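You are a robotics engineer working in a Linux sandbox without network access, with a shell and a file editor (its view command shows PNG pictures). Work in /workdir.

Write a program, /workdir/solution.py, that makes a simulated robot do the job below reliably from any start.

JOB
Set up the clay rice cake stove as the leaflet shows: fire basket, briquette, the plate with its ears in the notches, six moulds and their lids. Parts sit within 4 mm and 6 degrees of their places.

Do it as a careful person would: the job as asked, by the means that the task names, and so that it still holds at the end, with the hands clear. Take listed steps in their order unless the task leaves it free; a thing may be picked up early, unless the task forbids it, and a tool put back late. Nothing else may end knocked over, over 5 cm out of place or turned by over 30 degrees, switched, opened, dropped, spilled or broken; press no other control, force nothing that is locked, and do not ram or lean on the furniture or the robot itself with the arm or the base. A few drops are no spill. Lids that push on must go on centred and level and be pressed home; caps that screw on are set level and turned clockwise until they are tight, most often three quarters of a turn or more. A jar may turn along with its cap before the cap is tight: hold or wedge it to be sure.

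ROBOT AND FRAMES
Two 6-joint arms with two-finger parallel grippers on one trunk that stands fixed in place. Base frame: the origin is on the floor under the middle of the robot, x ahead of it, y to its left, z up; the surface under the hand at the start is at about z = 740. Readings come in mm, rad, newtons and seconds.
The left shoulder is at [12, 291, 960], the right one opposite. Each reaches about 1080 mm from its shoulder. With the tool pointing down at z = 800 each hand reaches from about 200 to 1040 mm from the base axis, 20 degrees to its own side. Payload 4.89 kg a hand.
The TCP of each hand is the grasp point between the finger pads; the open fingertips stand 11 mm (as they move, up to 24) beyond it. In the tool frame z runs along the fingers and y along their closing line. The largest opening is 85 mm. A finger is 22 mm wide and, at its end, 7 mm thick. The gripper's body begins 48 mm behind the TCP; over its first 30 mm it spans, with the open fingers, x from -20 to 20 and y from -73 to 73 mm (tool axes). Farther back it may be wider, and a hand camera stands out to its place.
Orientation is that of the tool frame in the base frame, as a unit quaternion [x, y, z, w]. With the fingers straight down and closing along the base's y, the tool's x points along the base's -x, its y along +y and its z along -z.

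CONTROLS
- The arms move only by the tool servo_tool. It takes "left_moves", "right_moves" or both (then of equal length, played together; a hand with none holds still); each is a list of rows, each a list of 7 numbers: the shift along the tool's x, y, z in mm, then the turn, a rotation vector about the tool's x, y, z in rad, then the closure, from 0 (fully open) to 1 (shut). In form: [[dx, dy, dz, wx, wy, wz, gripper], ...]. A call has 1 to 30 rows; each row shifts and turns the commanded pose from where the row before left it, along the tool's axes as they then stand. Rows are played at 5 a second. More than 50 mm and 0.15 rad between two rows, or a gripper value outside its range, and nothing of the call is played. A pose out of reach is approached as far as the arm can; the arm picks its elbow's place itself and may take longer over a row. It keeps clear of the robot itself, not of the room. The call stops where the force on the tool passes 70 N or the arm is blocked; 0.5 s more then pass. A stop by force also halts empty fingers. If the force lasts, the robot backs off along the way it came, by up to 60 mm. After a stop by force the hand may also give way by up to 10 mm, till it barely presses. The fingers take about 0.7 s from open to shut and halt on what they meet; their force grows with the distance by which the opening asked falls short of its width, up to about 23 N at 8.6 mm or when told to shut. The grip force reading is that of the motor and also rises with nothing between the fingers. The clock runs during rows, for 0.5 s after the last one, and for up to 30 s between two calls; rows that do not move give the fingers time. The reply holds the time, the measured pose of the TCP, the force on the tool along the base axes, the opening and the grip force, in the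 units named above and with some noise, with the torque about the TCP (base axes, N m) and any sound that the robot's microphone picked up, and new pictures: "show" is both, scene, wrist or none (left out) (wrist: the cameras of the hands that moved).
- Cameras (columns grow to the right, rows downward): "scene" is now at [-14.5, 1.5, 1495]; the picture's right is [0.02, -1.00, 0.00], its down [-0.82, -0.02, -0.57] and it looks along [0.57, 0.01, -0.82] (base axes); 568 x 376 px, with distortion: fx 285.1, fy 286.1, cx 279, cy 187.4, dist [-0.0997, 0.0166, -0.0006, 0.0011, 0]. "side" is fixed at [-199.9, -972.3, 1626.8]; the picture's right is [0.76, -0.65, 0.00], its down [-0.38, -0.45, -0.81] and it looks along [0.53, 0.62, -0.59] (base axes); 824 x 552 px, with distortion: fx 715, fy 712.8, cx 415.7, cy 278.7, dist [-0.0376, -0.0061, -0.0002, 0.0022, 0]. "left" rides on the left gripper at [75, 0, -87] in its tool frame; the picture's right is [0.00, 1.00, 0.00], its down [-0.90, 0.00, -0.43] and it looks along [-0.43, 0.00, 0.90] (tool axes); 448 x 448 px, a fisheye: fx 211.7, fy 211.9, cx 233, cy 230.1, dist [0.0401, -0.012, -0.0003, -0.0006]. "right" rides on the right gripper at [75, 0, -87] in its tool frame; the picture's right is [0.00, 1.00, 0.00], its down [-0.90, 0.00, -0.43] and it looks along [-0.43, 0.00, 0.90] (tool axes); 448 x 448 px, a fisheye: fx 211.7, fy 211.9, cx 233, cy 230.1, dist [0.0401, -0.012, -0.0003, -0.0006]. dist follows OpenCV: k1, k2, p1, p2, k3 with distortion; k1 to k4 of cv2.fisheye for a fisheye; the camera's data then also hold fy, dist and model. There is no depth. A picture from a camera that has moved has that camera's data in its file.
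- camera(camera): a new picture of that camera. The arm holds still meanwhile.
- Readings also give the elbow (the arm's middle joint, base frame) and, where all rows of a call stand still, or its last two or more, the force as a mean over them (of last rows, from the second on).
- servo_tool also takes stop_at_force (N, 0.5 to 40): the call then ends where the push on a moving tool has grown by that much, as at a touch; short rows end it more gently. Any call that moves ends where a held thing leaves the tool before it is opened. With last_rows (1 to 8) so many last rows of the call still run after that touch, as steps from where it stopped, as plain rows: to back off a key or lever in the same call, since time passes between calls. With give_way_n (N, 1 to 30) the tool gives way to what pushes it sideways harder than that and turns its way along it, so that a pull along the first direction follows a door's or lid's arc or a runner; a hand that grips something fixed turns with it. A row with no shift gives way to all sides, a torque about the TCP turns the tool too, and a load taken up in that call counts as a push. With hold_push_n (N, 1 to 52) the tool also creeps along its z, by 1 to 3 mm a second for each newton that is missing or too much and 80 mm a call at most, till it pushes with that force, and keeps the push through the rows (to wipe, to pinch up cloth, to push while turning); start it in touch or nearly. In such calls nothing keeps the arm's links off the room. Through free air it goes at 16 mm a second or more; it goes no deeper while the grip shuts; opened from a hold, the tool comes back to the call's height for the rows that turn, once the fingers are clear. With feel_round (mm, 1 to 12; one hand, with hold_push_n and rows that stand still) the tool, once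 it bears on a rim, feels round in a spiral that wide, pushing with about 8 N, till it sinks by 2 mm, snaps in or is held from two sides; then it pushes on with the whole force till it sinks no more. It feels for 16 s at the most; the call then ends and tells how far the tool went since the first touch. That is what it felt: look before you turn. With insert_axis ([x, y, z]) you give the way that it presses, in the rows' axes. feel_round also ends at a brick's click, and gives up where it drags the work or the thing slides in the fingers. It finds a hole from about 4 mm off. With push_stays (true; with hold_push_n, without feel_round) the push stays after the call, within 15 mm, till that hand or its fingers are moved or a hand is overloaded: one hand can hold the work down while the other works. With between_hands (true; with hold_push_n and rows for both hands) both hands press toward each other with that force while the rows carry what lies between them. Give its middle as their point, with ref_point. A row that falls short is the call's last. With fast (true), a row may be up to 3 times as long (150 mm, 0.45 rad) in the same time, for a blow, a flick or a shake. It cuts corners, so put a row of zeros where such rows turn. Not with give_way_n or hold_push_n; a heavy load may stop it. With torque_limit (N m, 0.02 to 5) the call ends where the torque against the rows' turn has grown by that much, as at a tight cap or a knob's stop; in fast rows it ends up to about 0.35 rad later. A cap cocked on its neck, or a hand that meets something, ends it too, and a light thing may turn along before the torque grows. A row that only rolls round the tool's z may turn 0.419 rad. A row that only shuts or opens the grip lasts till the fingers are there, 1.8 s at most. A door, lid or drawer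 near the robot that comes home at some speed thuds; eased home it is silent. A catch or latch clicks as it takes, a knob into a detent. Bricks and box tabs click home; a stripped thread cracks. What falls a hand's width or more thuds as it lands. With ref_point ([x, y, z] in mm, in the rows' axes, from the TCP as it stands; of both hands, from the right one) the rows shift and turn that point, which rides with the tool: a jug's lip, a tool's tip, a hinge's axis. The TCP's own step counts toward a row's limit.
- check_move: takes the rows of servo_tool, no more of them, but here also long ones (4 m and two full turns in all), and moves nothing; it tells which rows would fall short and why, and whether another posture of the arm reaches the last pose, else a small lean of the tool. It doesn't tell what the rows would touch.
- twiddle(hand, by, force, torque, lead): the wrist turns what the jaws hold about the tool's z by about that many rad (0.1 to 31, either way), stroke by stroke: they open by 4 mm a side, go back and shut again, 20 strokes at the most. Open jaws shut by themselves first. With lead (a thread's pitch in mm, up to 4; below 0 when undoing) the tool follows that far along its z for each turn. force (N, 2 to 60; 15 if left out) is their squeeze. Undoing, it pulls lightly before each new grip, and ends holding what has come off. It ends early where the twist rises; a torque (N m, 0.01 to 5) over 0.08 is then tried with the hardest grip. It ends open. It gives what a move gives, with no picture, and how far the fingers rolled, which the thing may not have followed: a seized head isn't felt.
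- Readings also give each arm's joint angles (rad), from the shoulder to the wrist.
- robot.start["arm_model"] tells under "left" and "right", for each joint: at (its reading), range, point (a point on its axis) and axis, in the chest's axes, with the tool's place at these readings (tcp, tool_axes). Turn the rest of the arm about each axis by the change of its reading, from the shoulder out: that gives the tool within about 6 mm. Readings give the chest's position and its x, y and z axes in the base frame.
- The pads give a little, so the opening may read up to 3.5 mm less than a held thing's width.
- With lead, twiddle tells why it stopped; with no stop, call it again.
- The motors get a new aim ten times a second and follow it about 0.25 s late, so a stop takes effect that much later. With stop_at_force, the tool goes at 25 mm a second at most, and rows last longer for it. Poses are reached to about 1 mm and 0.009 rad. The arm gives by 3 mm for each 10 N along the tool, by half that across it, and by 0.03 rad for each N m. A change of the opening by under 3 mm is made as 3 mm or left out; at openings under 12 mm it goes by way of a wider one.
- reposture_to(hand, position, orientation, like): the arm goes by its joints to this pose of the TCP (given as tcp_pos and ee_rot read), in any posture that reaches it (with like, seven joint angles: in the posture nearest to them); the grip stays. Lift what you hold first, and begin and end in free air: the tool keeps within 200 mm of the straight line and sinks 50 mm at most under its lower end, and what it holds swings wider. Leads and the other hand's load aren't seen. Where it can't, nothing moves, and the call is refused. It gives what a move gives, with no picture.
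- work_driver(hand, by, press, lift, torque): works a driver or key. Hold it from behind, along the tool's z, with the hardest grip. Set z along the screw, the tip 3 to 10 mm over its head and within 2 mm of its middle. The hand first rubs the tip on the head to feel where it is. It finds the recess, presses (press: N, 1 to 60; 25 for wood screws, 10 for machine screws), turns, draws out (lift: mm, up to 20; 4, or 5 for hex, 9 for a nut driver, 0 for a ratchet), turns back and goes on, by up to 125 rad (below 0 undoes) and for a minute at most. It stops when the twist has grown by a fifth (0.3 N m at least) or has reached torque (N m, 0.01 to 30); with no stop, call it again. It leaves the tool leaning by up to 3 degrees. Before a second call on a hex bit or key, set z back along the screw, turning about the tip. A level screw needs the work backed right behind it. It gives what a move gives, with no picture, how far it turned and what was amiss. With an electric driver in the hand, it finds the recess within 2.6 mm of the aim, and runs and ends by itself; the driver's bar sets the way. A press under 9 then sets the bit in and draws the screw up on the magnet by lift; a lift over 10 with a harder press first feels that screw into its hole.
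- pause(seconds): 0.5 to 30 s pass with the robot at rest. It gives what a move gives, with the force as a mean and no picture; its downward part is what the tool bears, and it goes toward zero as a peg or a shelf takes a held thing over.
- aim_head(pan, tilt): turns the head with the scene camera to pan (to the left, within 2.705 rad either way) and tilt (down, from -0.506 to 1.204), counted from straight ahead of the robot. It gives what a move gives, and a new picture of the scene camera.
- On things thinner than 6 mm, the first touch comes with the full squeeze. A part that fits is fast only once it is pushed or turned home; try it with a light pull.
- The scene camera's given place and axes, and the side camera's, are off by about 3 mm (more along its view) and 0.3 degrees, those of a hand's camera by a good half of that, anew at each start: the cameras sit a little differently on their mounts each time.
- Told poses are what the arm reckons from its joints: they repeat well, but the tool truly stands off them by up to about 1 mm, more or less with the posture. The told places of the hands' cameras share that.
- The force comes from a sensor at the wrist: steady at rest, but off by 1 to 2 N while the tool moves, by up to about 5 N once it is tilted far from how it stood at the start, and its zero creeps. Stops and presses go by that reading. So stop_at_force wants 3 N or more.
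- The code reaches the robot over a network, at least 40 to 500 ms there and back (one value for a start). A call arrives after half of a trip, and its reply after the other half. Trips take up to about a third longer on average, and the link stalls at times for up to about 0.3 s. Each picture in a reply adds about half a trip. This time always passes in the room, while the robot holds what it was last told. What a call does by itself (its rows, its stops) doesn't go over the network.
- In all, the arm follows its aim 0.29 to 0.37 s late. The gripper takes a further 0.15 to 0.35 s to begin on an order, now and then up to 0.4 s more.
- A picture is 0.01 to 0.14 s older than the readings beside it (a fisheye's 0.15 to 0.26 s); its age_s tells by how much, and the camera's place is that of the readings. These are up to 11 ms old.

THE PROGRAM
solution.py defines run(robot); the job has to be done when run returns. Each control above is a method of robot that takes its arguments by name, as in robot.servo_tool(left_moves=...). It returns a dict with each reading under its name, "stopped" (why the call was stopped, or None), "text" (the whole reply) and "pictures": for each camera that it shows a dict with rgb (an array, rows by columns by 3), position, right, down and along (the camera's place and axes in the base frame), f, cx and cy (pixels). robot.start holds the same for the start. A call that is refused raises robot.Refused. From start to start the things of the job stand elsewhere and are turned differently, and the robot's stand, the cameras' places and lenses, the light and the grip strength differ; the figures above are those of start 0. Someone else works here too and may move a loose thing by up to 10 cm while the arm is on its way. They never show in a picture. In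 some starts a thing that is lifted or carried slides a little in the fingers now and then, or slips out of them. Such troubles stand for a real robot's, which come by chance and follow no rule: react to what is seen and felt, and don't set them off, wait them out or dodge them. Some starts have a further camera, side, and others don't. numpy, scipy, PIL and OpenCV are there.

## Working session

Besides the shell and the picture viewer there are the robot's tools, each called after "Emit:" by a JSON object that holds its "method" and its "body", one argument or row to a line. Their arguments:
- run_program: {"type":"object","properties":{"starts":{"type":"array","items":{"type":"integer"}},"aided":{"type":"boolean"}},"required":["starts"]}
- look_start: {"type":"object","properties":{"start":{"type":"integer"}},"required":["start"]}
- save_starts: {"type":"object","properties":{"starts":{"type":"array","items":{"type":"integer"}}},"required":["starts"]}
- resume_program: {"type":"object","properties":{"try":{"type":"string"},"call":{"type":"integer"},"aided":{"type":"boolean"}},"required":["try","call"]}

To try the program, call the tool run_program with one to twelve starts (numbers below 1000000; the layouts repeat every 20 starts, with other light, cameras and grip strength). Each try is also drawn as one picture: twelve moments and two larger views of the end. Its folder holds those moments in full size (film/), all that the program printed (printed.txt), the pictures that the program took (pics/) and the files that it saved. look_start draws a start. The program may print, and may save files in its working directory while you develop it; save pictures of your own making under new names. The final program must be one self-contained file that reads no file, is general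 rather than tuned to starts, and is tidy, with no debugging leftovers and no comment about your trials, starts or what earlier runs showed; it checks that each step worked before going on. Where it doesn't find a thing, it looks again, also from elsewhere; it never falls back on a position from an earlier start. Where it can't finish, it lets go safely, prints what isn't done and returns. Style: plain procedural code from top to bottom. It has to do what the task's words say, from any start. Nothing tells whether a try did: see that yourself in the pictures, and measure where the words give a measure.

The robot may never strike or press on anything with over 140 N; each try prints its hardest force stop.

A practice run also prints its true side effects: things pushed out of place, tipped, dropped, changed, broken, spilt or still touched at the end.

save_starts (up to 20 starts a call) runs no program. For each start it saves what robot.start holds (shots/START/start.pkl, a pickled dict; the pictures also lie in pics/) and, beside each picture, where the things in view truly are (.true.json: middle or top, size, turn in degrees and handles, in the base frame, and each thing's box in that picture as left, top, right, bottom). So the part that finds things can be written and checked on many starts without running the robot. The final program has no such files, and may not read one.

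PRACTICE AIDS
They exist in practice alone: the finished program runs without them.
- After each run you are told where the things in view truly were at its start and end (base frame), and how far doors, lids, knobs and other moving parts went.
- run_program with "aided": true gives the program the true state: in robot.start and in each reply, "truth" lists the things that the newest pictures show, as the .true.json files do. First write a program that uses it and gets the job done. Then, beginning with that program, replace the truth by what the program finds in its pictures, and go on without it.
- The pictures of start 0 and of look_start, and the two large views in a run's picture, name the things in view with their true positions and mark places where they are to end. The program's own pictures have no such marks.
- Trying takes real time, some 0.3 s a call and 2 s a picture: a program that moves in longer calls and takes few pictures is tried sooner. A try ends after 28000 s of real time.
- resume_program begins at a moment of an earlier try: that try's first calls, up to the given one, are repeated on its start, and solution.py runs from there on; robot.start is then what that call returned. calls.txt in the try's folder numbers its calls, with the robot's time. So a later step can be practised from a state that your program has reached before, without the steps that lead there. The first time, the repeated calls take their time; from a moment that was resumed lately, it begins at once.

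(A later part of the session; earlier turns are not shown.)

```bash
cd /workdir && python3 dev/logsum.py 015 | cut -c1-215 | grep -v "lying\|INSPECT\|NOTE\|load False\|LET GO\|survey\|seat (.*False\|PLAN" | head -120
```

```text
== 015_start38 658 1242.8 
  slide basket  145.4  [-0.4  0.2  2.6  0.5 -0.6]
    340.9    out of reach [393.2 -24.5 772.1  29.8   0.5 -50.4   0. ]
    525.3 take False [ 858.4 -273.6  769. ] cpu 0.2
  slide mould  550.2  [ 1.7 -1.   5.3 -1.1  0.4]
== 015_start40 501 1105.8 
  slide plate  208.6  [-0.1  0.6  5.9 -0.6  0. ]
    679.6    move right False 13 [507.7  89.9 941.    0.3   0.8  20.5  -0. ] top 941 miss [-130.5 -108.4  -27.8    0.2   -0.6  -20.4   -0. ] F [0.1, 0.1, -0.4] op 0.0 stopped in row 6 (right hand): the held thing le
  slide lid  958.8  [ 0.2 -0.6  2.3  0.7  0.4]
== 015_start42 538 1165.4 
== 015_start44 375  705.6 
     56.4 take False [312.5 293.5 740. ] cpu 0.4
    153.0 take False [520.  283.9 740. ] cpu 0.3
== 015_start45 475  962.1 
     61.5 take False [369.7 303.6 740. ] cpu 0.3
  slide lid  901.4  [ 1.9 -0.1 -3.  -0.1  0. ]
== 015_start46 453  878.7 
== 015_start47 470  986.3 
    341.7    move right False 34 [480.  -35.7 947.4 -36.4   0.    0.3  -0. ] top 947 miss [  41.6 -183.4  -35.6  114.5   -0.     0.1   -0. ] F [-0.8, -0.2, 0.0] op 15.5 stopped in row 8 (right hand): the held thing 
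  slide mould  415.7  [ 3.3 -0.3  2.8  3.4  0.3]
    933.0    move right False 4 [ 346.4 -407.   852.7    1.7   -0.1  -19.9   -0. ] top 853 miss [-1.6 -6.1 -5.9 -0.2 -0.1 10.4 -0. ] F [-0.3, -0.3, -0.5] op 16.8 
== 015_start48 450  989.4 
  slide basket   75.5  [ 0.3  0.6  2.7 -0.6 -0.8]
    272.8    move right False 20 [544.1 101.5 911.   29.7  -0.2  -0.4  -0. ] top 941 miss [  24.2 -174.9    0.3  -15.3    0.     0.4   -0. ] F [-0.6, -0.2, -0.1] op 0.0 stopped in row 10 (right hand): the held thing
    430.6 take False [418.4  15.8 854.2] cpu 0.4
    482.1 take False [418.4  15.8 854. ] cpu 0.4
('basket', 'gap') 10 [-0.8  -0.62  0.75  2.92  3.1 ]
('basket', 'load sup') 21 [0.6  0.61 0.63 0.69 0.69]
('basket', 'seat off') 8 [0.51 0.68 1.14 1.69 1.84]
('basket', 'seat sup') 8 [0.66 0.66 0.7  0.75 0.76]
('basket', 'stove sup') 8 [0.74 0.74 0.79 0.87 0.88]
('briquette', 'gap') 10 [-1.4  -1.35 -0.75  8.09  8.9 ]
('briquette', 'load sup') 26 [0.26 0.46 0.81 0.91 0.91]
('briquette', 'seat off') 8 [0.85 1.01 1.56 2.69 2.78]
('briquette', 'seat sup') 8 [0.77 0.78 0.82 0.91 0.93]
('briquette', 'stove sup') 9 [0.7  0.71 0.81 0.87 0.87]
('lid', 'gap') 52 [-1.9  -1.39 -0.45  1.54  3.2 ]
('lid', 'load sup') 132 [0.   0.67 0.88 0.97 0.98]
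('lid', 'seat off') 96 [0.1  0.4  1.06 1.92 2.75]
('lid', 'seat sup') 96 [0.73 0.85 0.93 0.98 1.  ]
('lid', 'stove sup') 56 [0.73 0.77 0.83 0.88 0.89]
('mould', 'gap') 58 [-2.3  -0.42  1.35  2.87  3.4 ]
('mould', 'load sup') 135 [0.69 0.81 0.91 0.98 0.99]
('mould', 'seat off') 96 [0.1  0.14 0.71 1.81 2.02]
('mould', 'seat sup') 96 [0.82 0.86 0.91 0.97 0.98]
('mould', 'stove sup') 55 [0.77 0.79 0.85 0.9  0.91]
('plate', 'gap') 11 [-0.5  -0.35  0.    0.4   0.4 ]
('plate', 'load sup') 29 [0.8  0.8  0.85 0.9  0.94]
('plate', 'seat off') 8 [0.32 0.33 0.5  0.67 0.71]
('plate', 'seat sup') 8 [0.76 0.77 0.82 0.88 0.89]
('plate', 'stove sup') 8 [0.83 0.84 0.87 0.92 0.93]
```

```bash
cd /workdir && ls && ls dev src && wc -l src/* && cat dev/build.sh
```

```text
dev
pics
runs
shots
solution.py
src
start0
dev:
a.png
aided1.py
b.png
build.sh
c.png
cal.py
cal2.py
d.png
geo.py
hooks.py
insp.pkl
lib.py
logsum.py
mkinsp.py
mos.py
mounts.pkl
o.png
p1.py
p2.py
p3.py
p4.py
p5.py
p6.py
p7.py
p8.py
scenes0.png
scenes12.png
scenes18.png
scenes6.png
slips.py
sub.py
t1.py
t10.py
t11.py
t12.py
t13.py
t14.py
t15.py
t16.py
t17.py
t2.py
t20.py
t21.py
t22.py
t23.py
t24.py
t25.py
t26.py
t3.py
t30.py
t31.py
t32.py
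t33.py
t34.py
t35.py
t36.py
t37.py
t38.py
t4.py
t5.py
t6.py
t7.py
t8.py
t9.py
x_drop.py
x_probe.py

src:
a_geo.py
b_see.py
c_move.py
d_find.py
e_work.py
  252 src/a_geo.py
  438 src/b_see.py
  217 src/c_move.py
  264 src/d_find.py
  325 src/e_work.py
 1496 total
#!/bin/bash
# build.sh [dev [extra.py]]
cd /workdir
python3 - "$@" <<'PY'
import sys,glob
s='\n\n\n'.join(open(f).read().strip('\n') for f in sorted(glob.glob('src/[a-z]_*.py')))+'\n'
if len(sys.argv)>1:
    s+=open('dev/hooks.py').read().replace('#EXTRA',open(sys.argv[2]).read() if len(sys.argv)>2 else '')
open('solution.py','w').write(s); compile(s,'solution.py','exec'); print(s.count('\n'),'lines')
PY
```

```bash
cd /workdir && cat src/a_geo.py src/b_see.py
```

```text
"""Set up the clay rice cake stove: fire basket, briquette, plate, six moulds, six lids.

Every part is found in the cameras' pictures by its colours and located by fitting its outline.
The left arm builds the stove, the right arm sets the moulds and lids. Each part is looked at
before it is gripped, in the hand, and in its place; one that is lost or sits badly is taken again.
Lengths are in mm, angles in degrees, poses are 4 x 4 matrices in the base frame.
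"""
import collections
import functools

import cv2
import numpy as np
from scipy import ndimage
from scipy.spatial.transform import Rotation

TABLE = 740.0
WOOD, CLAY, BROWN, BLACK, PALE = range(5)

# Half sections of the parts: radius, height over the foot, colour of the face up to the next corner.
SECTIONS = {
    "brazier": [(0, 0, CLAY), (92, 0, CLAY), (96, 30, CLAY), (125.6, 116, CLAY), (124.2, 118, CLAY),
                (114, 118, CLAY), (113.4, 103, BROWN), (102, 103, BROWN), (75, 67.5, BROWN), (45.5, 44, BROWN),
                (29.6, 44, BROWN), (29.6, 10, BROWN), (0, 10, BROWN)],
    "basket": [(0, 0, BLACK), (42, 0, BLACK), (48.5, 34, BLACK), (47.2, 34, BLACK), (40.9, 4, BLACK),
               (0, 4, BLACK)],
    "briquette": [(0, 0, BLACK), (28.4, 0, BLACK), (28.4, 44, BLACK), (0, 44, BLACK)],
    "plate": [(0, 0, BROWN), (15.2, 0, BROWN), (15.2, 49, BROWN), (13, 51, BROWN), (0, 51, BROWN)],
    "mould": [(0, 0, CLAY), (17.5, 0, CLAY), (22.5, 8, CLAY), (23, 17, CLAY), (28.3, 17, CLAY), (28.7, 29.3, CLAY),
              (24.1, 30, BROWN), (19, 14, BROWN), (14, 5, BROWN), (0, 4, BROWN)],
    "lid": [(0, 0, CLAY), (20, 0, CLAY), (21.5, 6, CLAY), (28.1, 8.3, CLAY), (7, 16, CLAY), (8.2, 20, CLAY),
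            (8.2, 33, CLAY), (6.5, 35, CLAY), (0, 35, CLAY)],
}
CREASES = {"brazier": [10], "basket": [3, 4], "briquette": [2]}
PLATE_RADIUS, PLATE_THICK, EAR_REACH, EAR_HALF = 111.5, 10.0, 133.4, 15.0
HOLE_RADIUS, HOLE_RING = 25.3, 72.2
NOTCH_HALF, LEDGE = 17.5, 103.0
GRID = 0.25


class Stuck(Exception):
    """The job can't go on."""


# ---------------------------------------------------------------- poses

def shift(x=0.0, y=0.0, z=0.0):
    pose = np.eye(4)
    pose[:3, 3] = x, y, z
    return pose


def turn(x=0.0, y=0.0, z=0.0):
    """A turn by a rotation vector in degrees."""
    pose = np.eye(4)
    pose[:3, :3] = Rotation.from_rotvec([x, y, z], degrees=True).as_matrix()
    return pose


def invert(pose):
    return np.linalg.inv(pose)


def apply(pose, points):
    return np.asarray(points, float) @ pose[:3, :3].T + pose[:3, 3]


def unit(vectors):
    return vectors / (np.linalg.norm(vectors, axis=-1, keepdims=True) + 1e-12)


def tilt_of(pose):
    return np.degrees(np.arccos(np.clip(pose[2, 2], -1, 1)))


def yaw_of(pose):
    """The turn about the vertical that is left when the tilt is taken out."""
    return np.degrees(np.arctan2(pose[1, 0] - pose[0, 1], pose[0, 0] + pose[1, 1]))


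def apart(a, b):
    """Level distance between two poses."""
    return np.hypot(*(a[:2, 3] - b[:2, 3]))


def circle(radius, z, count, x=0.0, y=0.0):
    """Points of a level circle and their tangents, six numbers to a row."""
    a = (np.arange(count) + 0.5) * 2 * np.pi / count
    return np.c_[x + radius * np.cos(a), y + radius * np.sin(a), np.full(count, z), -np.sin(a), np.cos(a), 0 * a]


def line(start, end, count):
    start, end = np.array(start, float), np.array(end, float)
    along = (np.arange(count)[:, None] + 0.5) / count
    return np.c_[start + along * (end - start), np.tile(unit(end - start), (count, 1))]


# ---------------------------------------------------------------- shapes of the parts

def hole_centres():
    """The plate's six holes in its own frame, whose x runs through the ears."""
    a = np.radians(30 + 60 * np.arange(6))
    return np.c_[HOLE_RING * np.cos(a), HOLE_RING * np.sin(a)]


def build_shape(kind):
    """A part's table of signed distances and colours, and the curves that may show as edges."""
    section = np.array(SECTIONS[kind], float)
    radius, height = section[:, :2].max(0)
    cells = np.stack(np.meshgrid(np.arange(0, radius + 30, GRID), np.arange(-30, height + 30, GRID),
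                                 indexing="ij"), -1)
    nearest = np.full(cells.shape[:2], 1e9)
    colour = np.zeros(cells.shape[:2], int)
    inside = np.zeros(cells.shape[:2], bool)
    for a, b in zip(section[:-1], section[1:]):
        side, offset = b[:2] - a[:2], cells - a[:2]
        gap = np.linalg.norm(offset - np.clip(offset @ side / (side @ side), 0, 1)[..., None] * side, axis=-1)
        colour[gap < nearest] = a[2]
        nearest = np.minimum(nearest, gap)
        if side[1]:
            spans = (a[1] > cells[..., 1]) != (b[1] > cells[..., 1])
            inside ^= spans & (offset[..., 0] < offset[..., 1] * side[0] / side[1])
    curves = [circle(r, z, int(np.clip(2 * r, 16, 120))) for r, z, _ in section if r > 0]
    creases = []
    if kind == "plate":
        for z, into in ((0, curves), (PLATE_THICK, creases)):
            into.append(circle(PLATE_RADIUS, z, 120))
            into += [circle(HOLE_RADIUS, z, 32, x, y) for x, y in hole_centres()]
            for s in (-1, 1):
                into.append(line((s * EAR_REACH, -EAR_HALF, z), (s * EAR_REACH, EAR_HALF, z), 8))
                into += [line((s * 112, y, z), (s * EAR_REACH, y, z), 8) for y in (-EAR_HALF, EAR_HALF)]
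        radius = EAR_REACH
    if kind == "brazier":
        creases += [line((s * 115, y, 118), (s * 122, y, 118), 8) for s in (-1, 1) for y in (-NOTCH_HALF, NOTCH_HALF)]
    creases += [circle(*section[corner, :2], 60) for corner in CREASES.get(kind, ())]
    return {"distance": np.where(inside, -nearest, nearest), "colour": colour, "section": section,
            "curves": np.vstack(curves), "creases": np.vstack(creases + [np.zeros((0, 6))]),
            "radius": radius, "height": height, "size": np.hypot(radius, height / 2) + 1}


SHAPES = {kind: build_shape(kind) for kind in SECTIONS}


def distance_to(kind, points):
    """Signed distance from points in a part's frame to its surface, and the colour there."""
    shape = SHAPES[kind]
    x, y, z = np.abs(points[:, 0]), np.abs(points[:, 1]), points[:, 2]
    r = np.hypot(x, y)
    i = np.minimum(r / GRID + 0.5, shape["colour"].shape[0] - 1).astype(int)
    j = np.clip((z + 30) / GRID + 0.5, 0, shape["colour"].shape[1] - 1).astype(int)
    beyond = np.hypot(r - i * GRID, z + 30 - j * GRID)
    gap = shape["distance"][i, j]
    gap = np.where(beyond > GRID, np.hypot(gap, beyond), gap)
    if kind == "brazier":
        gap = np.maximum(gap, np.minimum(NOTCH_HALF - y, z - LEDGE))
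    if kind == "plate":
        flat = np.minimum(r - PLATE_RADIUS, np.maximum(x - EAR_REACH, y - EAR_HALF))
        for hx, hy in hole_centres()[:2]:
            flat = np.maximum(flat, HOLE_RADIUS - np.hypot(x - hx, y - hy))
        gap = np.minimum(gap, np.maximum(flat, np.abs(z - PLATE_THICK / 2) - PLATE_THICK / 2))
    return gap, shape["colour"][i, j]


def trace(kind, eye, directions):
    """Cast rays in a part's frame: the depth of each hit (inf for a miss) and its colour (-1)."""
    shape = SHAPES[kind]
    middle = np.array([0, 0, shape["height"] / 2]) - eye
    mid_depth = directions @ middle
    chord = shape["size"] ** 2 - (middle @ middle - mid_depth ** 2)
    half = np.sqrt(np.maximum(chord, 0))
    depth, end = np.maximum(mid_depth - half, 0), mid_depth + half
    colour = np.full(len(directions), -1)
    live = np.flatnonzero(chord > 0)
    for _ in range(90):
        if not len(live):
            break
        gap, met = distance_to(kind, eye + directions[live] * depth[live, None])
        hit = gap < 0.02
        colour[live[hit]] = met[hit]
        depth[live] += np.where(hit, 0, np.maximum(gap, 0.3))
        live = live[~hit & (depth[live] < end[live])]
    return np.where(colour >= 0, depth, np.inf), colour


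def render(parts, eye, directions):
    """Cast rays at several parts: the depth and colour of each ray's first hit."""
    depth, colour = np.full(len(directions), np.inf), np.full(len(directions), -1)
    for part in parts:
        back = invert(part["pose"])
        met_depth, met = trace(part["kind"], apply(back, eye), directions @ back[:3, :3].T)
        colour, depth = np.where(met_depth < depth, met, colour), np.minimum(depth, met_depth)
    return depth, colour


def flanks(kind, eye):
    """Points where a round part's smooth faces turn away from the eye, with their tangents."""
    rows = [np.zeros(6)]
    section = SHAPES[kind]["section"]
    for a, b in zip(section[:-1, :2], section[1:, :2]):
        dr, dz = b - a
        if abs(dz) < 4:
            continue
        count = int(np.ceil(np.hypot(dr, dz) / 4))
        for r, z in a + (np.arange(count)[:, None] + 0.5) / count * (b - a):
            cosine = (r - dr / dz * (z - eye[2])) / (np.hypot(eye[0], eye[1]) + 1e-9)
            if abs(cosine) < 1:
                for phi in np.arctan2(eye[1], eye[0]) + np.arccos(cosine) * np.array([-1, 1]):
                    rows.append([r * np.cos(phi), r * np.sin(phi), z, dr * np.cos(phi), dr * np.sin(phi), dz])
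    return np.array(rows)[1:]


def outline(kind, eye):
    """A part's edges as seen from an eye in its frame.

    Gives the points, the way across each edge, and the colours on the near and far side (-1: none).
    """
    shape = SHAPES[kind]
    rows = np.vstack([shape["creases"], shape["curves"], flanks(kind, eye)])
    points, sight = rows[:, :3], rows[:, :3] - eye
    across = unit(np.cross(rows[:, 3:], sight))
    depth, colour = trace(kind, eye, unit(np.vstack([sight - 0.4 * across, sight + 0.4 * across])))
    depth = np.minimum(depth.reshape(2, -1), 1e6) - np.linalg.norm(sight, axis=1)
    colour = colour.reshape(2, -1)
    swap = depth[1] < depth[0]
    near, far = np.where(swap, colour[::-1], colour)
    crease = np.arange(len(rows)) < len(shape["creases"])
    seen = (depth.min(0) > -5) & (depth.min(0) < 2) & (crease | (near != far))
    return points[seen], np.where(swap[:, None], -across, across)[seen], near[seen], far[seen]


# ---------------------------------------------------------------- shape of the hand

def tip_reach(opening):
    """How far the fingertips stand beyond the TCP."""
    return float(np.interp(opening, [0, 17, 29, 42, 59, 72, 85], [23.6, 23.9, 23.4, 21.9, 18.9, 15.5, 10.5]))


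def hand_boxes(opening):
    """The fingers, their links, the body and the camera, as boxes (x, y and z ranges) in the tool frame."""
    g, t = opening / 2, tip_reach(opening)
    half = [(11, g, g + 7.5, t - 12, t), (11, g, g + 13, t - 30, t - 12), (14, g, g + 26, t - 45, t - 30),
            (20, max(g - 12, 0), g + 34, -48, t - 45), (20, 0, 25, -95, -48), (20, 25, max(g + 32, 63), -95, -48),
            (38, 0, 20, -140, -70), (38, 20, 45, -140, -70)]
    boxes = [(-x, x, s * y0, s * y1, z0, z1) for x, y0, y1, z0, z1 in half for s in (-1, 1)]
    return boxes + [(38, 95, -22, 22, -125, -72)]


def box_points(box, spacing):
    """Points on the faces of a box."""
    axes = [np.linspace(a, b, int(np.ceil(abs(b - a) / spacing)) + 1) for a, b in np.reshape(box, (3, 2))]
    points = np.stack(np.meshgrid(*axes, indexing="ij"), -1).reshape(-1, 3)
    return points[(points == box[0::2]).any(1) | (points == box[1::2]).any(1)]


# ---------------------------------------------------------------- pictures

CAMERA = shift(75, 0, -87) @ turn(y=-25.6) @ turn(z=90)  # a hand's camera in the tool frame


def to_pixels(view, local):
    """Pixels of points given in a camera's frame."""
    x, y, z = local[..., 0], local[..., 1], local[..., 2]
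    k = view["dist"]
    if view["model"] == "fisheye":
        r = np.hypot(x, y) + 1e-9
        angle = np.minimum(np.arctan2(r, z), 1.5)
        scale = angle * np.polyval([k[3], k[2], k[1], k[0], 1], angle ** 2) / r
        u, v = x * scale, y * scale
    else:
        a, b = np.clip(x / np.maximum(z, 1), -1.6, 1.6), np.clip(y / np.maximum(z, 1), -1.6, 1.6)
        r2 = a * a + b * b
        scale = np.polyval([k[4], k[1], k[0], 1], r2)
        u = a * scale + 2 * k[2] * a * b + k[3] * (r2 + 2 * a * a)
        v = b * scale + k[2] * (r2 + 2 * b * b) + 2 * k[3] * a * b
    return np.stack([view["cx"] + view["f"] * u, view["cy"] + view["fy"] * v], -1)


def project(view, points):
    return to_pixels(view, apply(invert(view["pose"]), points))


def sight_lines(view, pixels):
    """Directions in the base frame through pixels of a hand camera."""
    u, v = (pixels[:, 0] - view["cx"]) / view["f"], (pixels[:, 1] - view["cy"]) / view["fy"]
    k, bent = view["dist"], np.hypot(u, v) + 1e-9
    angle = bent
    for _ in range(6):
        angle = bent / np.polyval([k[3], k[2], k[1], k[0], 1], angle ** 2)
    return np.c_[u / bent * np.sin(angle), v / bent * np.sin(angle), np.cos(angle)] @ view["pose"][:3, :3].T


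def sample(image, pixels):
    pixels = pixels.astype(np.float32)
    return cv2.remap(image, pixels[..., 0], pixels[..., 1], cv2.INTER_LINEAR)


def classify(rgb):
    """How much each pixel looks like wood, clay, dark clay, black or something pale.

    Brightness and hue are taken relative to the table top, which cancels exposure and colour cast.
    """
    logs = np.log(cv2.GaussianBlur(rgb, (0, 0), 0.7) + 4)
    tones = np.dstack([logs[..., 1], logs[..., 0] - logs[..., 1], logs[..., 1] - logs[..., 2]])
    woody = (tones[..., 0] > 4.2) & (np.abs(tones[..., 1] - 0.21) < 0.13) & (tones[..., 2] > 0.28)
    tones -= np.median(tones[woody], 0) if woody.sum() > 300 else np.array([5.0, 0.21, 0.45])
    ranges = np.array([[(-0.9, 0.4), (-0.04, 0.05), (-0.07, 0.2)], [(-1.6, -0.1), (0.18, 0.5), (-0.11, 0.3)],
                       [(-2.6, -0.7), (0.04, 0.16), (-0.35, -0.2)], [(-3.5, -0.6), (-0.3, -0.1), (-0.55, -0.25)],
                       [(-0.35, 1.0), (-0.9, -0.14), (-0.9, -0.28)]], np.float32)
    excess = np.maximum(ranges[..., 0] - tones[:, :, None], 0) + np.maximum(tones[:, :, None] - ranges[..., 1], 0)
    misfit = ((excess / np.float32([0.2, 0.045, 0.07])) ** 2).sum(-1)
    odds = np.exp(-0.5 * (misfit - misfit.min(-1, keepdims=True)))
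    return [np.ascontiguousarray(c) for c in np.moveaxis(odds / odds.sum(-1, keepdims=True), -1, 0)]


def make_view(picture, opening=None, mount=np.eye(4)):
    """A picture with its camera's pose, its colour classes and a mask of what the hand does not hide."""
    view = {key: picture[key] for key in ("f", "fy", "cx", "cy", "dist", "model")}
    pose = np.eye(4)
    pose[:3, :3] = Rotation.from_matrix(np.c_[picture["right"], picture["down"], picture["along"]]).as_matrix()
    pose[:3, 3] = picture["position"]
    view["pose"] = pose @ mount
    view["rgb"] = picture["rgb"].astype(np.float32)
    view["colours"] = classify(view["rgb"])
    clear = np.ones(view["rgb"].shape[:2], np.uint8)
    if opening is not None:
        rows, columns = np.indices(clear.shape)
        clear[np.hypot(columns - view["cx"], rows - view["cy"]) > 1.12 * view["f"]] = 0
        for box in hand_boxes(opening)[:-1]:
            corners = to_pixels(view, apply(invert(CAMERA @ mount), box_points(box, 12)))
< truncated lines 329-418 >
...0.5 * misses(values) ** 2))), mount


def colour_match(view, kind, pose, others=()):
    """How well a picture's colours fill a part's outline and end at it, and how much of the part is in sight."""
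    eye, shape = view["pose"][:3, 3], SHAPES[kind]
    middle = apply(pose, [0, 0, shape["height"] / 2])
    sight = unit(middle - eye)
    across = unit(np.cross(sight, [0.6, 0.8, 0]))
    grid = np.mgrid[-1:1:36j, -1:1:36j].reshape(2, -1).T * shape["size"] * 1.4
    directions = unit(middle + grid @ [across, np.cross(sight, across)] - eye)
    depth, colour = render([{"kind": kind, "pose": pose}], eye, directions)
    inside = colour >= 0
    steps = ndimage.distance_transform_edt(~inside.reshape(36, 36)).ravel()
    pixels = project(view, eye + 100 * directions)[None]
    clear, blocked = sample(view["clear"], pixels)[0] > 0.99, render(others, eye, directions)[0]
    seen = inside & clear & (blocked > depth)
    if not seen.any():
        return 0.0, 0.0
    filled = np.stack([sample(cv2.dilate(c, None), pixels)[0] for c in view["colours"]])[colour[seen], seen]
    around = (steps > 1.5) & (steps < 4) & clear & np.isinf(blocked)
    spilt = sum(sample(view["colours"][c], pixels)[0][around].sum() for c in set(colour[seen])) / (around.sum() + 5)
    return float(filled.mean() - max(spilt - 0.15, 0)), seen.sum() / inside.sum()


# ---------------------------------------------------------------- finding parts

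# How a standing part looks from above: the height of its face, and rings on it with their colours.
FACES = {
    "brazier": (118, [(0, 95, [BROWN]), (115, 124, [CLAY])]),
    "plate": (10, [(0, 42, [BROWN]), (99, 109, [BROWN]), (118, 130, [WOOD, CLAY, BLACK, PALE])]),
    "basket": (22, [(0, 30, [BLACK]), (34, 45, [BLACK]), (52, 62, [WOOD, CLAY, BROWN])]),
    "briquette": (23, [(0, 18, [BLACK]), (18, 28, [BLACK]), (36, 46, [WOOD, CLAY, BROWN])]),
    "mould": (30, [(0, 20, [BROWN]), (24, 29, [CLAY]), (33, 40, [WOOD])]),
    "lid": (8, [(0, 16, [CLAY]), (16, 26, [CLAY]), (32, 39, [WOOD])]),
}
# The least share of its edges, of its colours and of its outline that has to show.
PROOF = {"brazier": (0.52, 0.7, 0.6), "plate": (0.65, 0.78, 0.6), "basket": (0.52, 0.76, 0.8),
         "briquette": (0.73, 0.65, 0.8), "mould": (0.52, 0.7, 0.8), "lid": (0.55, 0.93, 0.8)}


def level_grid(middle, reach, step, z):
    across = np.arange(-reach, reach + 0.1, step)
    return np.stack(np.meshgrid(middle[0] + across, middle[1] + across, [z], indexing="ij"), -1)[:, :, 0]


def likely_spots(view, kind, reach):
    """Places on the table where a picture has the colours of a standing part, the best first."""
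    height, rings = FACES[kind]
    step = 5.0 if kind in ("brazier", "plate") else 2.5
    grid = level_grid(view["pose"][:3, 3], reach + 130, step, TABLE + height)
    pixels = project(view, grid)
    clear = sample(view["clear"], pixels)
    score = np.ones(clear.shape, np.float32)
    for inner, outer, colours in rings:
        radius = np.linalg.norm(level_grid((0, 0), step * np.ceil(outer / step), step, 0), axis=-1)
        ring = ((radius >= inner) & (radius <= outer)).astype(np.float32)
        shown = cv2.filter2D(clear, -1, ring / ring.sum())
        found = cv2.filter2D(sample(sum(view["colours"][c] for c in colours), pixels) * clear, -1, ring / ring.sum())
        score *= found / np.maximum(shown, 0.6)
    peaks = (score == ndimage.maximum_filter(score, int(SHAPES[kind]["radius"] / step) * 2 + 1)) & (score > 0.15)
    peaks &= np.linalg.norm(grid[..., :2] - view["pose"][:2, 3], axis=-1) < reach
    return grid[peaks][np.argsort(-score[peaks])][:10, :2]


def best_yaw(views, kind, pose):
    """The turn of a standing plate or brazier that suits its ears or notches best."""
    if kind == "plate":
        colour = BROWN
        marks = [(x, y, PLATE_THICK, 1) for x in (-126, -118, 118, 126) for y in (-10, 0, 10)]
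        marks += [(x + dx, y + dy, 5, -0.5) for x, y in hole_centres() for dx, dy in circle(14, 0, 6)[:, :2]]
    else:
        colour = CLAY
        marks = [(x, side * y, 118, weight) for x in (-122, -119, 119, 122) for side in (-1, 1)
                 for y, weight in ((4, -1), (13, -1), (22, 1), (28, 1))]
    marks, yaws = np.array(marks, float), np.arange(-90, 90, 1.0)
    points = np.stack([apply(pose @ turn(z=yaw), marks[:, :3]) for yaw in yaws])
    score = 0
    for view in views:
        pixels = project(view, points)
        score += ((sample(view["colours"][colour], pixels) - 0.7) * sample(view["clear"], pixels)) @ marks[:, 3]
    return yaws[score.argmax()]


def new_part(kind, pose):
    """seat: where it belongs, once it sits there; views: the pictures that showed it lying askew."""
    return {"kind": kind, "pose": pose, "seat": None, "views": [], "range": np.inf, "failures": 0}


def overlap(a, b):
    """Whether two parts would take up the same room on the table."""
    return apart(a["pose"], b["pose"]) < sum(min(SHAPES[part["kind"]]["radius"], 92) for part in (a, b)) - 8


def standing_parts(view, kinds, others=(), expected=()):
    """The parts that a picture plainly shows standing on the table, the surest first."""
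    found, reach = [], min(1.35 * (view["pose"][2, 3] - TABLE), 1000)
    for kind in kinds:
        large = kind in ("plate", "brazier")
        spots = [part["pose"][:2, 3] for part in expected if part["kind"] == kind]
        for spot in spots + list(likely_spots(view, kind, reach)):
            pose = shift(*spot, TABLE)
            if any(overlap(new_part(kind, pose), other) for other in others):
                continue
            if large:
                pose = pose @ turn(z=best_yaw([view], kind, pose))
            pose, support, _ = fit(kind, pose, [view], LEVEL, others)
            colours, shown = colour_match(view, kind, pose, others)
            if np.all(np.greater((support, colours, shown), PROOF[kind])):
                part = new_part(kind, shift(*pose[:2, 3], TABLE) @ turn(z=yaw_of(pose) * large))
                part["range"] = np.linalg.norm(pose[:3, 3] - view["pose"][:3, 3])
                found.append((support * colours ** 2, part))
    kept = []
    for _, part in sorted(found, key=lambda entry: -entry[0]):
        if not any(overlap(part, other) for other in kept):
            kept.append(part)
    return kept


def bare(view, part, others):
    """Whether a picture shows the bare table where a part should stand."""
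    eye = view["pose"][:3, 3]
    points = apply(part["pose"], circle(0.3 * SHAPES[part["kind"]]["radius"], FACES[part["kind"]][0], 12)[:, :3])
    pixels = project(view, points)[None]
    seen = (sample(view["clear"], pixels)[0] > 0.99) & np.isinf(render(others, eye, unit(points - eye))[0])
    return seen.sum() > 8 and sample(view["colours"][WOOD], pixels)[0][seen].mean() > 0.8


def unexplained(view, colours, known, ground):
    """Where a picture has these colours though neither a known part nor the leaflet accounts for them.

    Gives that and the depth of the known parts, both at half the picture's size.
    """
    eye = view["pose"][:3, 3]
    rows, columns = np.indices(view["clear"].shape)[:, ::2, ::2]
    rays = sight_lines(view, np.c_[columns.ravel(), rows.ravel()])
    depth, expected = (layer.reshape(rows.shape) for layer in render(known, eye, rays))
    ends = (eye + rays * (eye[2] - TABLE) / np.maximum(-rays[:, 2:], 0.01)).reshape(*rows.shape, 3)
    open_ground = (ground_at(ground, "room", ends) > 0) & (ends[..., 0] < ground["back"] - 25)
    odd = sum(view["colours"][colour][::2, ::2] * ~ndimage.binary_dilation(expected == colour, iterations=2)
              for colour in colours)
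    return odd * view["clear"][::2, ::2] * (open_ground | (expected >= 0)), np.minimum(depth, 1e4).astype(np.float32)


def odd_spots(views, kind, known, ground, middle, reach):
    """Places in space where the pictures show a part's colours that no known part accounts for."""
    shape = SHAPES[kind]
    points = np.array([level_grid(middle, reach, 5.0, TABLE + z) for z in range(15, 190, 8)])
    disc = np.linalg.norm(level_grid((0, 0), 55, 5.0, 0), axis=-1) < shape["radius"] + 3
    scores = np.zeros((len(views),) + points.shape[:3], np.float32)
    for score, view in zip(scores, views):
        odd, depth = unexplained(view, {colour for _, _, colour in SECTIONS[kind]}, known, ground)
        for level, grid in zip(score, points):
            pixels = project(view, grid) / 2
            in_sight = sample(depth, pixels) > np.linalg.norm(grid - view["pose"][:3, 3], axis=-1) - 10
            level[:] = cv2.filter2D(sample(odd, pixels) * in_sight, -1, disc / disc.sum())
    ranked = np.sort(scores, 0)
    score = ranked[-2] + 0.5 * ranked[-3:].mean(0)
    candidates = (score > 0.12) & ground_at(ground, "top", points) & (ground_at(ground, "room", points) > 5)
    points, score = points[candidates], score[candidates]
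    support = np.min([points[:, 2] - TABLE] + [distance_to(part["kind"], apply(invert(part["pose"]), points))[0]
                                               for part in known], 0)
    score = score * (support > 6) * (support < min(shape["radius"], 30) + 3)
    spots = []
    while len(spots) < 4 and score.max(initial=0) > 0:
        spots.append(points[score.argmax()])
        score = score * (np.linalg.norm(points - spots[-1], axis=1) > 1.2 * shape["size"])
    return spots


def rate_pose(kind, pose, views, others, reaches):
    """Fit a part that may lie any way up; gives its pose and how well it agrees with the pictures."""
    pose, support, _ = fit(kind, pose, views, ANY_POSE, others, reaches)
    colours, shown = np.transpose([colour_match(view, kind, pose, others) for view in views])
    points = apply(pose, SHAPES[kind]["curves"][:, :3])
    gap = min([points[:, 2].min() - TABLE] + [distance_to(part["kind"], apply(invert(part["pose"]), points))[0].min()
                                              for part in others])
    return pose, support * (colours @ shown / max(shown.sum(), 1)) ** 2 * np.exp(-0.5 * (gap / 7) ** 2)


def plate_guesses(views, others, ground, middle):
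    """Poses in which the plate could rest on the table or on the brazier, the likeliest by colour first."""
    brazier = others[0]["pose"][:3, 3]
    spots = level_grid(middle, 168, 12, TABLE).reshape(-1, 3)
    headings = np.degrees(np.arctan2(*(spots - brazier)[:, 1::-1].T))
    turns = [turn(z=heading) @ turn(y=tilt) for tilt in range(-30, 51, 10) for heading in headings]
    poses = np.array(turns)
    poses[:, :3, 3] = np.tile(spots, (9, 1))

    def rings(radii, z):
        points = np.vstack([circle(radius, z, 24)[:, :3] for radius in radii])
        return points @ poses[:, :3, :3].transpose(0, 2, 1) + poses[:, None, :3, 3]

    under = rings(range(11, 112, 10), 0)
    floor = np.interp(np.linalg.norm((under - brazier)[..., :2], axis=-1), [50, 102, 113, 114, 126, 127],
                      [80, LEDGE, LEDGE, 118, 118, 0])
    poses[:, 2, 3] += (TABLE + floor - under[..., 2]).max(1)
    score = 0
    for view in views:
        face = project(view, rings((30, 104), PLATE_THICK))
        score += sample(unexplained(view, [BROWN], others, ground)[0], face / 2).mean(1)
        score -= 2 * sample((1 - view["colours"][BROWN]) * view["clear"], face).mean(1)
    guesses = [shift(z=LEDGE + 8) @ others[0]["pose"]]
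    for _ in range(5):
        guesses.append(poses[score.argmax()])
        score[np.linalg.norm(poses[:, :3, 3] - guesses[-1][:3, 3], axis=1) < 20] = -np.inf
    return [pose @ turn(z=best_yaw(views, "plate", pose)) for pose in guesses]


def tumbled_guesses(kind, spot):
    """Poses of a small part about a spot, every way up."""
    return [shift(*spot) @ turn(z=heading) @ turn(y=tilt) @ shift(z=-SHAPES[kind]["height"] / 2)
            for tilt in range(0, 91 if kind == "briquette" else 181, 30)
            for heading in np.linspace(0, 360, int(10 * np.sin(np.radians(tilt))) + 1, endpoint=False)]


def basket_guesses(basket):
    """Poses in which the briquette could stand or lie in the basket."""
    lies = [shift(z=4)] + [shift(z=32.4) @ turn(z=heading) @ turn(y=90) @ shift(z=-22) for heading in range(0, 180, 20)]
    return [basket @ shift(*place) @ lie for place in [(0, 0, 0), *circle(9, 0, 6)[:, :3]] for lie in lies]


def best_guess(kind, guesses, views, others, reach):
    """The pose that explains the pictures best when these guesses are refined, and how well it does."""
    rough = [rate_pose(kind, guess, views, others, (reach, 0.65 * reach, 0.4 * reach)) for guess in guesses]
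    rough.sort(key=lambda entry: -entry[1])
    return max((rate_pose(kind, pose, views, others, (0.55 * reach, 0.35 * reach, 2, 2)) for pose, _ in rough[:6]),
               key=lambda entry: entry[1])


# ---------------------------------------------------------------- the table top

MAP_MIDDLE, MAP_REACH, MAP_STEP = np.array([600.0, 0.0]), 1100.0, 5.0


def map_ground(views, parts):
    """Where the table top is, where it ends at the wall, and how far each place is from the leaflet and its like."""
    grid = level_grid(MAP_MIDDLE, MAP_REACH, MAP_STEP, TABLE)
    wood, pale, seen = np.zeros((3,) + grid.shape[:2])
    for view in views:
        pixels = project(view, grid)
        shown = sample(view["clear"], pixels) > 0.99
        shown &= np.linalg.norm(grid[..., :2] - view["pose"][:2, 3], axis=-1) < 2.5 * (view["pose"][2, 3] - TABLE)
        wood = np.maximum(wood, sample(view["colours"][WOOD], pixels) * shown)
        pale += sample(view["colours"][PALE], pixels) * shown
        seen += shown
    labels, count = ndimage.label(ndimage.binary_opening(wood > 0.7, iterations=3))
    top = filled_hull(labels == 1 + np.bincount(labels.ravel(), minlength=2)[1:].argmax())
    foreign = (pale > 0.3 * seen) & (wood < 0.5) & ndimage.binary_erosion(top, iterations=4)
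    for part in parts:
        foreign &= np.linalg.norm(grid[..., :2] - part["pose"][:2, 3], axis=-1) > SHAPES[part["kind"]]["radius"]
    foreign = ndimage.binary_opening(foreign)
    labels, count = ndimage.label(ndimage.binary_dilation(foreign, iterations=3))
    labels *= foreign
    walls = np.zeros_like(top)
    walls[0, 0] = True
    for label in range(1, count + 1):
        if (labels == label).sum() > 15:
            walls |= filled_hull(labels == label)
    return {"top": top, "back": grid[top, 0].max(initial=600), "inland": MAP_STEP * ndimage.distance_transform_edt(top),
            "room": MAP_STEP * (ndimage.distance_transform_edt(~walls) - ndimage.distance_transform_edt(walls))}


def filled_hull(mask):
    filled = np.zeros(mask.shape, np.uint8)
    if mask.any():
        cv2.fillConvexPoly(filled, cv2.convexHull(np.argwhere(mask)[:, ::-1].astype(np.int32)), 1)
    return filled > 0


def ground_at(ground, layer, points):
    cells = np.clip(np.round((points[..., :2] - MAP_MIDDLE + MAP_REACH) / MAP_STEP), 0, len(ground[layer]) - 1)
    return ground[layer][cells[..., 0].astype(int), cells[..., 1].astype(int)]
```

```bash
cd /workdir && sed -n 72,170p src/b_see.py
```

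```text
    if opening is not None:
        rows, columns = np.indices(clear.shape)
        clear[np.hypot(columns - view["cx"], rows - view["cy"]) > 1.12 * view["f"]] = 0
        for box in hand_boxes(opening)[:-1]:
            corners = to_pixels(view, apply(invert(CAMERA @ mount), box_points(box, 12)))
            cv2.fillConvexPoly(clear, cv2.convexHull(corners.round().astype(np.int32)), 0)
    view["clear"] = cv2.erode(clear, np.ones((5, 5), np.uint8), borderValue=0).astype(np.float32)
    return view


# ---------------------------------------------------------------- locating a part by its edges

# How far a pose may be off: three shifts and three turns.
LEVEL = (20, 20, 0.05, 0.02, 0.02, 20)
NEARLY = (3, 3, 3, 4, 4, 4)
IN_HAND = (2, 0.7, 4, 1.5, 5, 1)
ANY_POSE = (10, 10, 10, 20, 20, 20)
MOUNT = (1.5, 1.5, 2.5, 0.2, 0.2, 0.2)


def match_edges(view, kind, pose, others, reach):
    """Search across a part's predicted edges for the edges in a picture.

    Gives the part's points, the directions of search, the pixels found and how sure each one is.
    """
    eye = view["pose"][:3, 3]
    points, across, near, far = outline(kind, apply(invert(pose), eye))
    sight = apply(pose, points + 0.5 * across) - eye
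    depth, behind = render(others, eye, unit(sight))
    shown = (depth > np.linalg.norm(sight, axis=1) - 3) & ~((near == CLAY) & (far < 0) & (behind == CLAY))
    if not shown.any():
        return np.zeros((0, 3)), np.zeros((0, 2)), np.zeros((0, 2)), np.zeros(0)
    points, across, near, far = points[shown], across[shown], near[shown], np.where(far < 0, behind, far)[shown]
    pixels = project(view, apply(pose, points))
    normals = unit(project(view, apply(pose, points + 0.2 * across)) - pixels)
    steps = np.arange(-reach - 2, reach + 2.1, 0.5)
    rays = pixels[:, None] + steps[:, None] * normals[:, None]
    keep = sample(view["clear"], pixels[:, None] + np.array([-1.5, 1.5])[:, None] * normals[:, None]).min(1) > 0.99
    sideways = normals[:, None, ::-1] * [-1, 1]
    rgb = sum(sample(view["rgb"], rays + s * sideways) for s in (-1, 0, 1)) / 3
    classes = np.stack([sample(c, rays) for c in view["colours"]])
    own = classes[near, np.arange(len(points))]
    change = np.linalg.norm(rgb[:, 5:-3] - rgb[:, 3:-5], axis=-1)
    contrast = change / (rgb[:, 4:-4].mean(-1) + 25)
    likely = (0.1 + 0.9 * own[:, :-8]) * (1 - 0.75 * own[:, 8:] * (near != far)[:, None])
    score = np.sqrt(contrast) * likely * sample(view["clear"], rays)[:, 4:-4]
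    peak = (change[:, 1:-1] >= change[:, :-2]) & (change[:, 1:-1] >= change[:, 2:])
    score = score[:, 1:-1] * peak * np.exp(-0.5 * (steps[5:-5] / (1.2 * reach)) ** 2)
    best, index = score.argmax(1), np.arange(len(points))
    before, at, after = (change[index, best + k] for k in range(3))
    offset = steps[best + 5] + 0.25 * np.clip((after - before) / (2 * at - before - after + 1e-6), -1, 1)
    sure = np.clip(contrast[index, best + 1] / 0.15, 0, 1) * np.clip(score[index, best] / 0.1, 0, 1)
    return points[keep], normals[keep], (pixels + offset[:, None] * normals)[keep], sure[keep]


def nudge(values):
    return shift(*values[:3]) @ turn(*values[3:])


def fit(kind, pose, views, freedom, others=(), reaches=(10, 6, 4, 2.5, 2), frame=None, mount_freedom=None):
    """Refine a part's pose so that its edges meet those in the pictures.

    freedom holds how far the pose may be off (three shifts, three turns) in frame, by default the
    part's own. With mount_freedom the error of the camera's mount is solved for as well.
    Gives the pose, the share of its edges that were found, and the mount's error.
    """
    frame = pose @ shift(z=SHAPES[kind]["height"] / 2) if frame is None else frame
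    local = invert(frame) @ pose
    sigma = np.array([*freedom, *(mount_freedom or [])], float)
    values = np.zeros(len(sigma))

    def unpack(v):
        return frame @ nudge(v[:6]) @ local, nudge(v[6:]) if mount_freedom else np.eye(4)

    def misses(v):
        part, mount = unpack(v)
        return np.concatenate([((to_pixels(view, apply(invert(view["pose"] @ mount) @ part, points)) - found)
                                * normals).sum(1) for view, (points, normals, found, _) in zip(views, matches)])

    for reach in reaches:
        part, mount = unpack(values)
        matches = [match_edges(dict(view, pose=view["pose"] @ mount), kind, part, others, reach) for view in views]
        sure = np.concatenate([m[3] for m in matches])
        if len(sure) < 12:
            return pose, 0.0, np.eye(4)
        miss = misses(values)
        slopes = np.stack([(misses(values + 0.01 * e) - miss) / 0.01 for e in np.eye(len(values))], 1)
        step = np.zeros(len(values))
        for scale in np.array([1, 0.6, 0.4, 0.3, 0.25, 0.25]) * reach:
            weight = sure / (1 + ((miss + slopes @ step) / scale) ** 2) ** 2
            normal = slopes.T @ (slopes * weight[:, None]) + np.diag(sigma ** -2)
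            step = -np.linalg.solve(normal, slopes.T @ (weight * miss) + values / sigma ** 2)
        values = values + step
    part, mount = unpack(values)
    return part, float(np.mean(sure * np.exp(-0.5 * misses(values) ** 2))), mount


def colour_match(view, kind, pose, others=()):
    """How well a picture's colours fill a part's outline and end at it, and how much of the part is in sight."""
```

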